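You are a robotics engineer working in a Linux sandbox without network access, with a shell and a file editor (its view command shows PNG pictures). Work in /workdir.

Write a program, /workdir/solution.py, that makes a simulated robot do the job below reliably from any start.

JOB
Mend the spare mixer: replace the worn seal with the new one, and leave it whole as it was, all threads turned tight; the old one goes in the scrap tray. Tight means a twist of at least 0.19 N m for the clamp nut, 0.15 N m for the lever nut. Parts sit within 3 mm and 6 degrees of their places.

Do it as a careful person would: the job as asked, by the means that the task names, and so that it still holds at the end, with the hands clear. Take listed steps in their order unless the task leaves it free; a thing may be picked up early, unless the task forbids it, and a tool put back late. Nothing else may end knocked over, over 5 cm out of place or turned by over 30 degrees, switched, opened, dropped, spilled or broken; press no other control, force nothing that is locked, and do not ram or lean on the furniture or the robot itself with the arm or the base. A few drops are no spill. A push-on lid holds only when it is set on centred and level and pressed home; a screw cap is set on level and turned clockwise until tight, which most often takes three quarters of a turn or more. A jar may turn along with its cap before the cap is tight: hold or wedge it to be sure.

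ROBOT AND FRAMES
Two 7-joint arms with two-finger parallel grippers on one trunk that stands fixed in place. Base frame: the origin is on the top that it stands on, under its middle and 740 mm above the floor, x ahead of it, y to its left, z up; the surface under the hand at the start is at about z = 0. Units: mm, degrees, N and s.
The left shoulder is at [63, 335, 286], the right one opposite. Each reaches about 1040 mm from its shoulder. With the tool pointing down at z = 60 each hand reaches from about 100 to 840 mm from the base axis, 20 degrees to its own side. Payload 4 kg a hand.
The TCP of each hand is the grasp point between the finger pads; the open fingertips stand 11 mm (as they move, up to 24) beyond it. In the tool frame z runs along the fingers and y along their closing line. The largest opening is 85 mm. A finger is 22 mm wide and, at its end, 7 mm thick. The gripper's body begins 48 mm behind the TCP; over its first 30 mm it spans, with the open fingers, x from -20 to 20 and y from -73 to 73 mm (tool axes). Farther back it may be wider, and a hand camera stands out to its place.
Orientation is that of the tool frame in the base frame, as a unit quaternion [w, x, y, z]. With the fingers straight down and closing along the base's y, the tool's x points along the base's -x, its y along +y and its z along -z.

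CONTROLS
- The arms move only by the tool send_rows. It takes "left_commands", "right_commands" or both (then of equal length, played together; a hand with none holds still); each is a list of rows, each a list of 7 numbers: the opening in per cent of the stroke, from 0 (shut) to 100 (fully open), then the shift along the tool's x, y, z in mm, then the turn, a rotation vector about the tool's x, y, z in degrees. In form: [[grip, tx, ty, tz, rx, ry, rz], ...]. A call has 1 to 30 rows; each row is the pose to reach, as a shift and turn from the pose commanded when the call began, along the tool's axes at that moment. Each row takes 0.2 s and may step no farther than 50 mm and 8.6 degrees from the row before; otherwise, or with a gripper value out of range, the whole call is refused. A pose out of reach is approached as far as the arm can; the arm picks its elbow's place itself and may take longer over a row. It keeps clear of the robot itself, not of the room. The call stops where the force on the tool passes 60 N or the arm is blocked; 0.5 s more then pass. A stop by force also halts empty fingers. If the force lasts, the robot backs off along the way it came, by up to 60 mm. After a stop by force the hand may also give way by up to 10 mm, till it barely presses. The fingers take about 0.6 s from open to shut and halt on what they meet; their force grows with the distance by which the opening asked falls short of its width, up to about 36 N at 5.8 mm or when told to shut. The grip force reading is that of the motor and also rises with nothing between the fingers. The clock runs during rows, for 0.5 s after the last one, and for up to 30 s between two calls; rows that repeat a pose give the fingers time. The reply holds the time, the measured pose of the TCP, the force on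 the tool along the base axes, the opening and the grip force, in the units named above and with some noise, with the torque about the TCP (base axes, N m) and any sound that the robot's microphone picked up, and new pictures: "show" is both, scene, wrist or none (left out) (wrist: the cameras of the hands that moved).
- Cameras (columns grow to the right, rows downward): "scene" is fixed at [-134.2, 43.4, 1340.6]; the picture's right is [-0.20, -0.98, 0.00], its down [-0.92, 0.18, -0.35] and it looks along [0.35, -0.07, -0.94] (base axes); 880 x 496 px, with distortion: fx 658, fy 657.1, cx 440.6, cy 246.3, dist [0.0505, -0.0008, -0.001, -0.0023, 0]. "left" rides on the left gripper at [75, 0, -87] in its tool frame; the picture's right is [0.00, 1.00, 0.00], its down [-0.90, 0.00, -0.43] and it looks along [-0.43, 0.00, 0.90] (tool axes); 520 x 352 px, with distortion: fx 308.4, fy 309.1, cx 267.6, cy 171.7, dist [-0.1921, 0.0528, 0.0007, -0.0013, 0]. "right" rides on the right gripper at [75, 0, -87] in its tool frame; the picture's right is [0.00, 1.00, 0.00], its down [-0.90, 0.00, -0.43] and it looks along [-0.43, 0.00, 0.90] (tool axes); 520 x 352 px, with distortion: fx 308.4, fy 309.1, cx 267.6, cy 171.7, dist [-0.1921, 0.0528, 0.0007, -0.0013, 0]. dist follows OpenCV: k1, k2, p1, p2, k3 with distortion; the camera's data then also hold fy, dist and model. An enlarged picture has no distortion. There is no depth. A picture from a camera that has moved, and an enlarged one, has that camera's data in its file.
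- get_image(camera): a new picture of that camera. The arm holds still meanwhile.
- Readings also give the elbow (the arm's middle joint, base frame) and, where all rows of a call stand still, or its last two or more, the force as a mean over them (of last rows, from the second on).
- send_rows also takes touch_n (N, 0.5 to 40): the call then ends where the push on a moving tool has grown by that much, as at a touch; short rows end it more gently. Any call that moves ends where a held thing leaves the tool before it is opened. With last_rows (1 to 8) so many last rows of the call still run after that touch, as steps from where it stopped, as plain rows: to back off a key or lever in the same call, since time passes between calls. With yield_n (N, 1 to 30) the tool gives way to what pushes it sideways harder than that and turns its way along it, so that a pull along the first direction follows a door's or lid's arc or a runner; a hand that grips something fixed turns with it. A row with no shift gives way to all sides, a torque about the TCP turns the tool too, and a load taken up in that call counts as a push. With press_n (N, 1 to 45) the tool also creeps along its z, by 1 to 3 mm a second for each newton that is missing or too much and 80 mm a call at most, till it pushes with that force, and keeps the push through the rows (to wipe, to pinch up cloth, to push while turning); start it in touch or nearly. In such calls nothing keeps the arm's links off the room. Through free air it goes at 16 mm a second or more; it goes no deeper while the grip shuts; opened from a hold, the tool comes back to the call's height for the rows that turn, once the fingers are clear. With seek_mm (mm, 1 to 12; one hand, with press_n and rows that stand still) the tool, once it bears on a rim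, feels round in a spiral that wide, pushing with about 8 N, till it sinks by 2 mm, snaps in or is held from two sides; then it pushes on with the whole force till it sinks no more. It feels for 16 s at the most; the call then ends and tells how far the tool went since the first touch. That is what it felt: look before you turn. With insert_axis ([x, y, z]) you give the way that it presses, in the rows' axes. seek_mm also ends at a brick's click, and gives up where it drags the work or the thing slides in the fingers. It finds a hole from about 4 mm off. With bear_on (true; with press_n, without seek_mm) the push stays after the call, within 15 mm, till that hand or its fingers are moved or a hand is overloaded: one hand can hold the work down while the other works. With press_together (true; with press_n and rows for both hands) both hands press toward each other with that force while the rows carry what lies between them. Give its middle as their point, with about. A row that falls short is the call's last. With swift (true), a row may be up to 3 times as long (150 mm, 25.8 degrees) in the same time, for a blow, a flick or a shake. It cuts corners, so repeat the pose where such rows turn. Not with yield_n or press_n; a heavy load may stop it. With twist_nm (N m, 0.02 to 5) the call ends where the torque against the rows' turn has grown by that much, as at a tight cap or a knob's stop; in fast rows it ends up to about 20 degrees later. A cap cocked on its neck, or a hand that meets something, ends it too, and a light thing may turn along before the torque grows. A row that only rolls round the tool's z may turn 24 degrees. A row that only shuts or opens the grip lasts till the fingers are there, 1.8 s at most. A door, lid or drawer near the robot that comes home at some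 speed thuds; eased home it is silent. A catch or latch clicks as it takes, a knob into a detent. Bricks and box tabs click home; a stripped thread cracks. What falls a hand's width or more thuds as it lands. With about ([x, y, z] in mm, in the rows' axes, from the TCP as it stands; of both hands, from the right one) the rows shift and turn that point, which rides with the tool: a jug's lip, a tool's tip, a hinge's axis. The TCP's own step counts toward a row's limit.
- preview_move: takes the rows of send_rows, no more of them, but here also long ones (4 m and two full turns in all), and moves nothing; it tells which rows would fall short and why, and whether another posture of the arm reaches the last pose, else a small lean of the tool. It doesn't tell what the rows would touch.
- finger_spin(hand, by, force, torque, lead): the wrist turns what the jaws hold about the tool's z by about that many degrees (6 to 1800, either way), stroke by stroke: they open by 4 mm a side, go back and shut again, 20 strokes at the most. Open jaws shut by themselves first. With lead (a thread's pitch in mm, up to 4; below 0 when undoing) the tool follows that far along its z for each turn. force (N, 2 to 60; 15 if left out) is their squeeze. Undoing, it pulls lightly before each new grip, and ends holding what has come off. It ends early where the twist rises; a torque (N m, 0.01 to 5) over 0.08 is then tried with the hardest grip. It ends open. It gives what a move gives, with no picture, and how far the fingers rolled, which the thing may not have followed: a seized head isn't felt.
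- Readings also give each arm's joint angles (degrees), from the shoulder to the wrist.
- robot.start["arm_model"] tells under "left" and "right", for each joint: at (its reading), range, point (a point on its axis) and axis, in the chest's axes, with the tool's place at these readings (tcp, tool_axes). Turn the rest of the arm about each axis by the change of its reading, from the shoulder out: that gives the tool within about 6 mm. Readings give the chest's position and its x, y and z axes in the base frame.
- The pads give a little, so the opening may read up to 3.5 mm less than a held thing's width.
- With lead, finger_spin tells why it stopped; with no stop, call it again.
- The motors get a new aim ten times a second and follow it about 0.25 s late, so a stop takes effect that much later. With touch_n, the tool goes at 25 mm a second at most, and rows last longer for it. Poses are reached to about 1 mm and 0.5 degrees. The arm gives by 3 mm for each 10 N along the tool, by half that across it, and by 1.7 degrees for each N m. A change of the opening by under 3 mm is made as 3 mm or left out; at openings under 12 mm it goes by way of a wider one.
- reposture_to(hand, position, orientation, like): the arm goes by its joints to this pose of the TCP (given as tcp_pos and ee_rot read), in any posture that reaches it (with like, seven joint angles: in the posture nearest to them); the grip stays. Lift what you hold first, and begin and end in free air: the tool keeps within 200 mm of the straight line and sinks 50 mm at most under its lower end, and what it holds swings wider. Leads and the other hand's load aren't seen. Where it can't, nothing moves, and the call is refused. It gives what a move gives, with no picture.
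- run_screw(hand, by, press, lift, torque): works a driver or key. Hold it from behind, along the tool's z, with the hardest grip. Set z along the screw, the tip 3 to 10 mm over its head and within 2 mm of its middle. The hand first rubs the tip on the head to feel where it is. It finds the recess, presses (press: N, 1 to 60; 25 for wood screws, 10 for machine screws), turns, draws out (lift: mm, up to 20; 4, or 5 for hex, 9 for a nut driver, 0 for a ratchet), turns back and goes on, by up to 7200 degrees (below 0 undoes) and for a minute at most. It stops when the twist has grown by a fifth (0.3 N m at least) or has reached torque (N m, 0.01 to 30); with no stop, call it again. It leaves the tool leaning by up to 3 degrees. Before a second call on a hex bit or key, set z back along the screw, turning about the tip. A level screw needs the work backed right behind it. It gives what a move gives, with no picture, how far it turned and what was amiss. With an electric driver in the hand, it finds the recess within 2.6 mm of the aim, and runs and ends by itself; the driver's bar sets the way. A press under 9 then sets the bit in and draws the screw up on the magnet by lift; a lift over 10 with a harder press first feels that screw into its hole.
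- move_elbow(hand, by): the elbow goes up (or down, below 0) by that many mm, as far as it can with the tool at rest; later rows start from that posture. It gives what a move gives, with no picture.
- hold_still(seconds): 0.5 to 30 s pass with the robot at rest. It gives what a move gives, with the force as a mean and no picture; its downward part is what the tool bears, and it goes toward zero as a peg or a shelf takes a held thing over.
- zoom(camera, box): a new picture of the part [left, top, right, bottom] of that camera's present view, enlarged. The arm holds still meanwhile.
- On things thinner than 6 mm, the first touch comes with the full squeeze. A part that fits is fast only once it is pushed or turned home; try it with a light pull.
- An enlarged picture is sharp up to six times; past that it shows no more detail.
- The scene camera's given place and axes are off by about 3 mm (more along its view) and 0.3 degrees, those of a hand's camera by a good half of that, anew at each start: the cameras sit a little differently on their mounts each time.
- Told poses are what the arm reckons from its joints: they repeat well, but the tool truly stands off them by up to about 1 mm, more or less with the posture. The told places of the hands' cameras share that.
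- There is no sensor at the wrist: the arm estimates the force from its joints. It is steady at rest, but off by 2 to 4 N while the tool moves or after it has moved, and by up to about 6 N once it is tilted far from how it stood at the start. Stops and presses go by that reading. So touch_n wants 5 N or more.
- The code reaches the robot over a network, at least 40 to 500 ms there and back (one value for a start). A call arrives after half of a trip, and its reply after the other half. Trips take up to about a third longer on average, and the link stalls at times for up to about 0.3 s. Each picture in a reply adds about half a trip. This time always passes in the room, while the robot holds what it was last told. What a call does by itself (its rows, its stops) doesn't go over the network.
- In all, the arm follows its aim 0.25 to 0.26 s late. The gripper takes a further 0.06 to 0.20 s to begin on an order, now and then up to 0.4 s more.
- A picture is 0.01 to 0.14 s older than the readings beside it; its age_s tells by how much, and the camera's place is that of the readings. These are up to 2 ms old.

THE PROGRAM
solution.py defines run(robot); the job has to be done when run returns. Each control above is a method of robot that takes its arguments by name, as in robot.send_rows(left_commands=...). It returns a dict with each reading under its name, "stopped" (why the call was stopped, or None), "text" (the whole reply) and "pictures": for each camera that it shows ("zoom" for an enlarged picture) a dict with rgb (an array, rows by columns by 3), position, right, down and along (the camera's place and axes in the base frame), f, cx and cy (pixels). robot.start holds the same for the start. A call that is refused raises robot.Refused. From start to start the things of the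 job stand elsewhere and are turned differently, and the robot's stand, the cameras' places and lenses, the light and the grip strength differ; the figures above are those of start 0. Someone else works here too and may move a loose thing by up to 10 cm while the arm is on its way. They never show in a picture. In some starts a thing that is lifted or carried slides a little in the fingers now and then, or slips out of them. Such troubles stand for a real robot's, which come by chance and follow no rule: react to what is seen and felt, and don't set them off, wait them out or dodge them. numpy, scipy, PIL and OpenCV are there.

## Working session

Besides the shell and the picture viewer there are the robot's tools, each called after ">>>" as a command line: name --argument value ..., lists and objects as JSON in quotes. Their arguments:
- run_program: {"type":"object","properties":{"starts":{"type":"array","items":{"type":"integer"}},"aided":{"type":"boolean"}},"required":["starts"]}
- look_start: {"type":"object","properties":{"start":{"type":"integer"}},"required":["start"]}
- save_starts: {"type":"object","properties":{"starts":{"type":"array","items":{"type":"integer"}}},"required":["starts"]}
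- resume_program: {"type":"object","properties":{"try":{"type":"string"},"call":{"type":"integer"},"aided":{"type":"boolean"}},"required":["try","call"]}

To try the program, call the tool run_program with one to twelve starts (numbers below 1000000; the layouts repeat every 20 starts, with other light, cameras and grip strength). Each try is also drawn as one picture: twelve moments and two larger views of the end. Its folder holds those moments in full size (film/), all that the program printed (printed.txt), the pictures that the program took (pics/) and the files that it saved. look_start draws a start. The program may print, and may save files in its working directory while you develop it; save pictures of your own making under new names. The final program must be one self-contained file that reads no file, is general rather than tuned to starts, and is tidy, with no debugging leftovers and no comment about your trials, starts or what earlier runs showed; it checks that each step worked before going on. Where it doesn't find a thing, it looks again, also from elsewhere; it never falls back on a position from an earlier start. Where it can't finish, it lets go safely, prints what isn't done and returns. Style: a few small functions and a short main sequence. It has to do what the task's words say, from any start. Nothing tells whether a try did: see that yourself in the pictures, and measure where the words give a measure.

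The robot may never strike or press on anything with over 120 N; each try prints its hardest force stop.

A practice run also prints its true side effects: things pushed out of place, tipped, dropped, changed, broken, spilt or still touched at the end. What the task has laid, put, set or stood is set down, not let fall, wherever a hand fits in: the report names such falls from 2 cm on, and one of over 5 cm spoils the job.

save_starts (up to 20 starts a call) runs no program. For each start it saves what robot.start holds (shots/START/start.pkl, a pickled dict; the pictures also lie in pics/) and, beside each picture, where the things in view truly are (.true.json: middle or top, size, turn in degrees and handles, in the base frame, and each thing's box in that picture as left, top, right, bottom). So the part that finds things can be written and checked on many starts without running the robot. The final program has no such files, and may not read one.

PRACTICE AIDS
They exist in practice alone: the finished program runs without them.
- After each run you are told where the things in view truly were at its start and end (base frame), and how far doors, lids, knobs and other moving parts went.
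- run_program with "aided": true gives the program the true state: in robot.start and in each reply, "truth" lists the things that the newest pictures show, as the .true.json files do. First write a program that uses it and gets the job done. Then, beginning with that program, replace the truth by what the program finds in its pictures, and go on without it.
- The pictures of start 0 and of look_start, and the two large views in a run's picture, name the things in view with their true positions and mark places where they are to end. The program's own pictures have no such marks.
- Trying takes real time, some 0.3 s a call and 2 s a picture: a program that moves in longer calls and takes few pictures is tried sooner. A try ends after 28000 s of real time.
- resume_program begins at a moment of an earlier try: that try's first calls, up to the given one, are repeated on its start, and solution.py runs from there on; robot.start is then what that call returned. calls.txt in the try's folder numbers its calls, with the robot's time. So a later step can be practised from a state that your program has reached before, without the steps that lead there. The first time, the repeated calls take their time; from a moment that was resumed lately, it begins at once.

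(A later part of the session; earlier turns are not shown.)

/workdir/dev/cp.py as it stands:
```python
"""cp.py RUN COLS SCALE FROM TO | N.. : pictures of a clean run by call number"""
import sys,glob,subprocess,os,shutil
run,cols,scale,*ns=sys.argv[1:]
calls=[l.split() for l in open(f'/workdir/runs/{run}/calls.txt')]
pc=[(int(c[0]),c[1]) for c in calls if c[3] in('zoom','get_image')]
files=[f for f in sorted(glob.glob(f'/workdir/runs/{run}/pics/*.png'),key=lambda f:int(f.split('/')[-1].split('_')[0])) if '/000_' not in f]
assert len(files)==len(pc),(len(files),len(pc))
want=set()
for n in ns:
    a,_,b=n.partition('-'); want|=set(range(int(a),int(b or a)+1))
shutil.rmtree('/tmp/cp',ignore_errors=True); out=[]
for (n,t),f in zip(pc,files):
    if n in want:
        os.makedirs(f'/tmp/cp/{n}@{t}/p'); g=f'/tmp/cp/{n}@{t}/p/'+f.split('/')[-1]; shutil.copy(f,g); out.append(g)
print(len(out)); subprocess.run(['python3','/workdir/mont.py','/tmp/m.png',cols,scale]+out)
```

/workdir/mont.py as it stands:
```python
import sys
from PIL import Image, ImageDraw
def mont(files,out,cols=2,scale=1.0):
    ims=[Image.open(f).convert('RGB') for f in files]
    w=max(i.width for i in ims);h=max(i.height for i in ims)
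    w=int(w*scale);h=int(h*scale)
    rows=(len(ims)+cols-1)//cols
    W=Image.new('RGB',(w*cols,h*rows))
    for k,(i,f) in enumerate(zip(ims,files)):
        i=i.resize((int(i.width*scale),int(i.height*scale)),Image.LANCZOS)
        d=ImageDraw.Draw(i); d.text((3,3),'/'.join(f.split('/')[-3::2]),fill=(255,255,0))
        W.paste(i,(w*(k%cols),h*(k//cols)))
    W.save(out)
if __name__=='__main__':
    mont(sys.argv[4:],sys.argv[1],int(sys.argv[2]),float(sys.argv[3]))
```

View /tmp/m419.png

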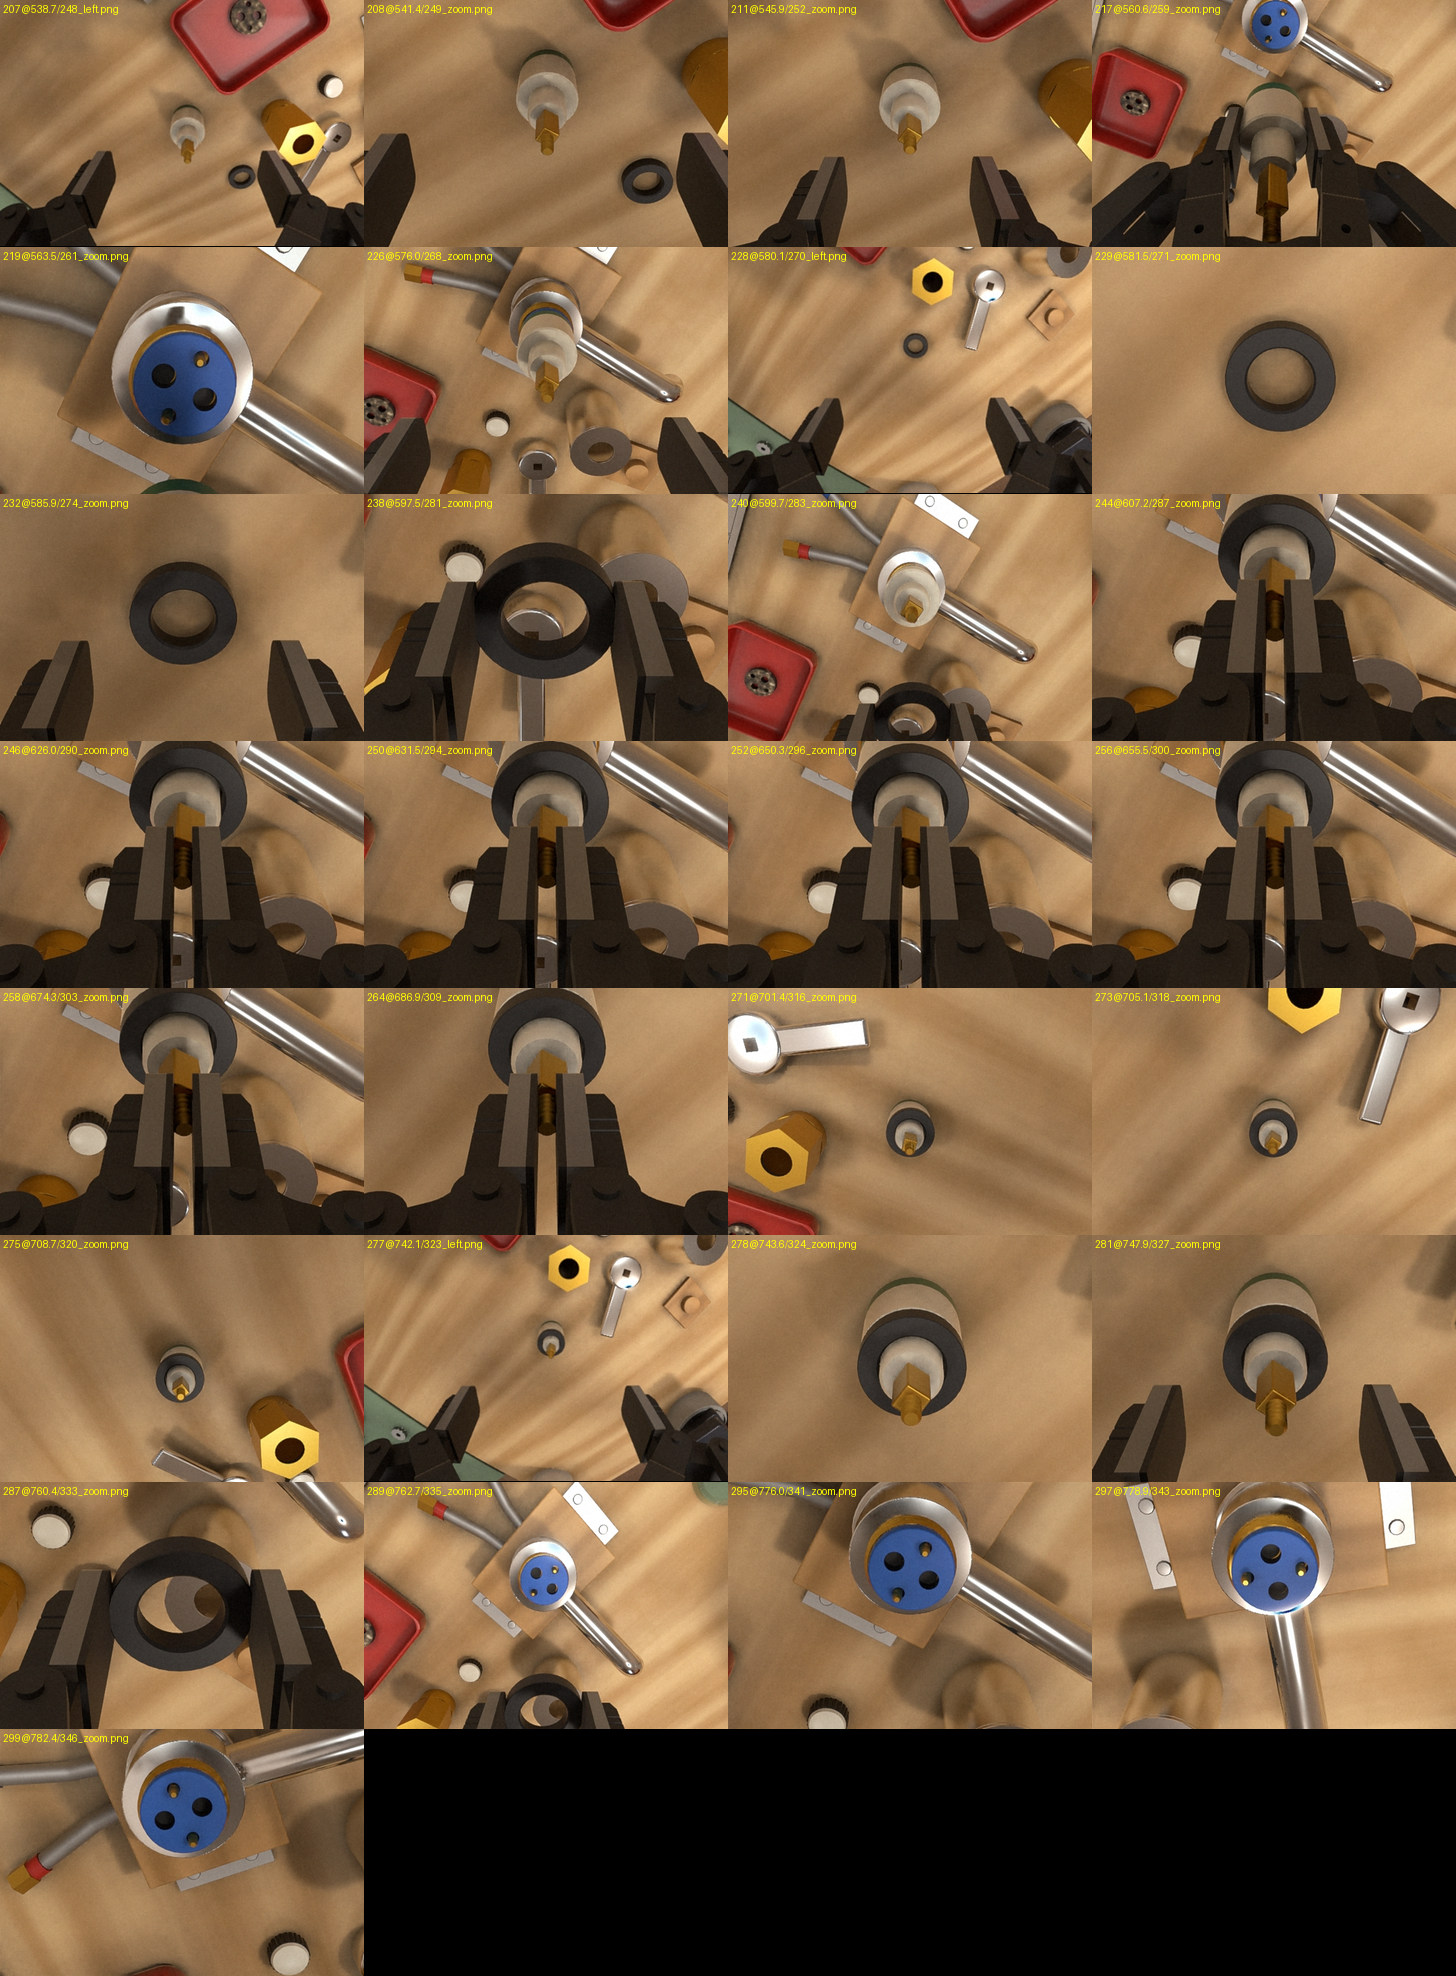

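View /tmp/ends.png

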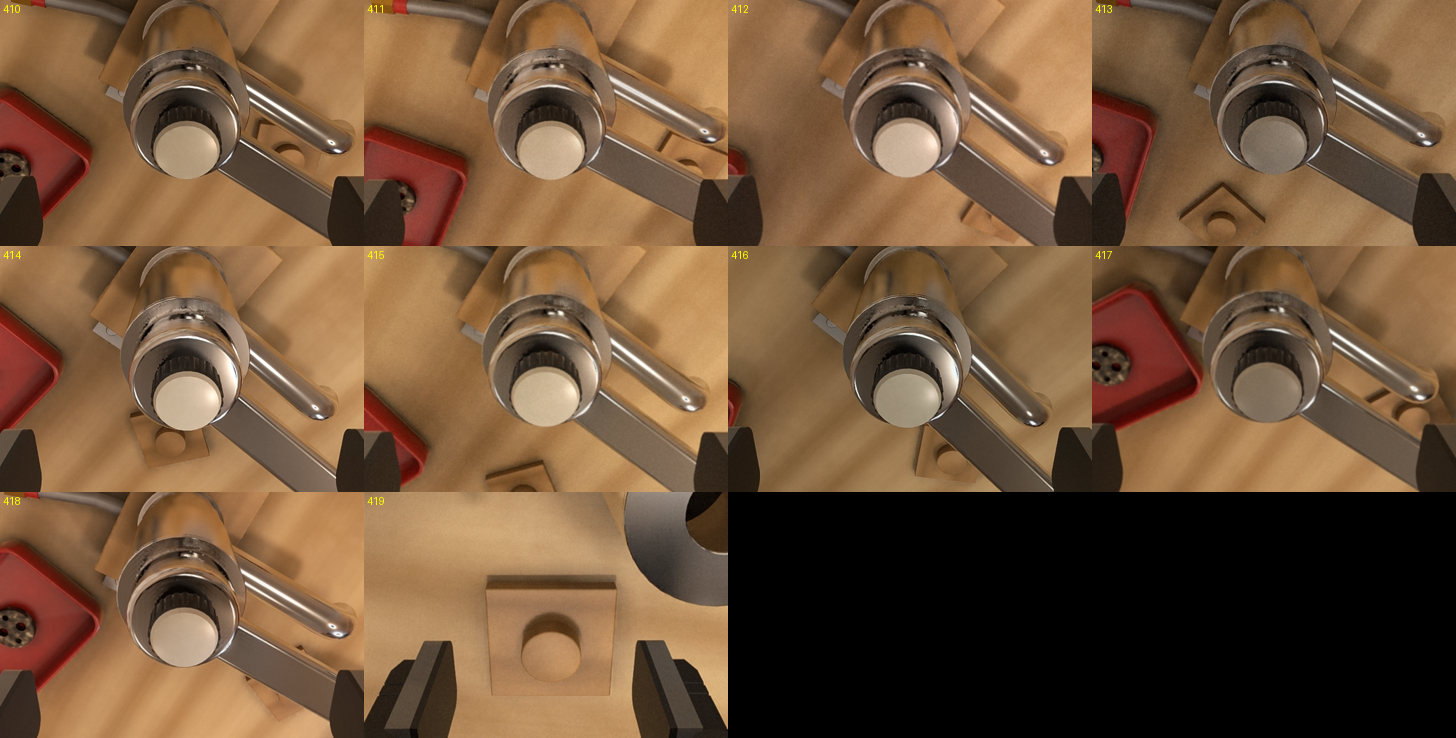

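```bash
cd /workdir; python3 dev/cp.py 055_start415 4 0.7 201 224 386 419 452 490 511 558; cp /tmp/m.png /tmp/a.png; python3 dev/cp.py 055_start417 4 0.7 281 302 323 446 481 519 540 588; python3 -c "
from PIL import Image
a,b=Image.open('/tmp/a.png'),Image.open('/tmp/m.png'); c=Image.new('RGB',(a.width,a.height+b.height)); c.paste(a,(0,0)); c.paste(b,(0,a.height)); c.save('/tmp/b.png')"; md5sum solution.py runs/055_start410/solution.py
```

```text
8
8
c5825bc10edc5ab2696a28032d196ab5  solution.py
c5825bc10edc5ab2696a28032d196ab5  runs/055_start410/solution.py
```

View /tmp/b.png

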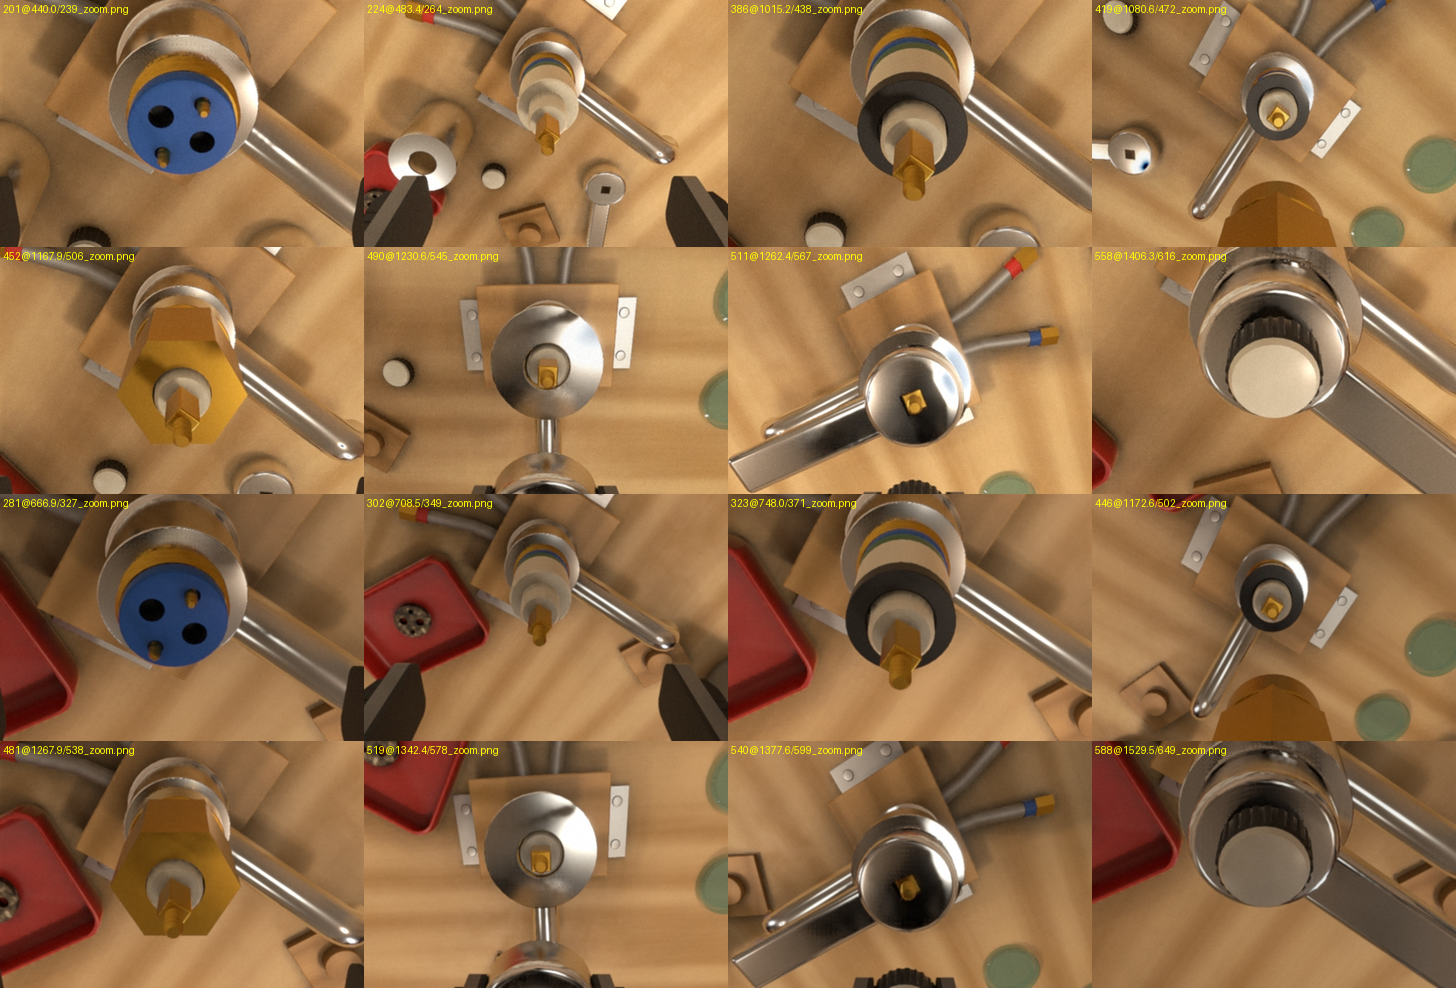

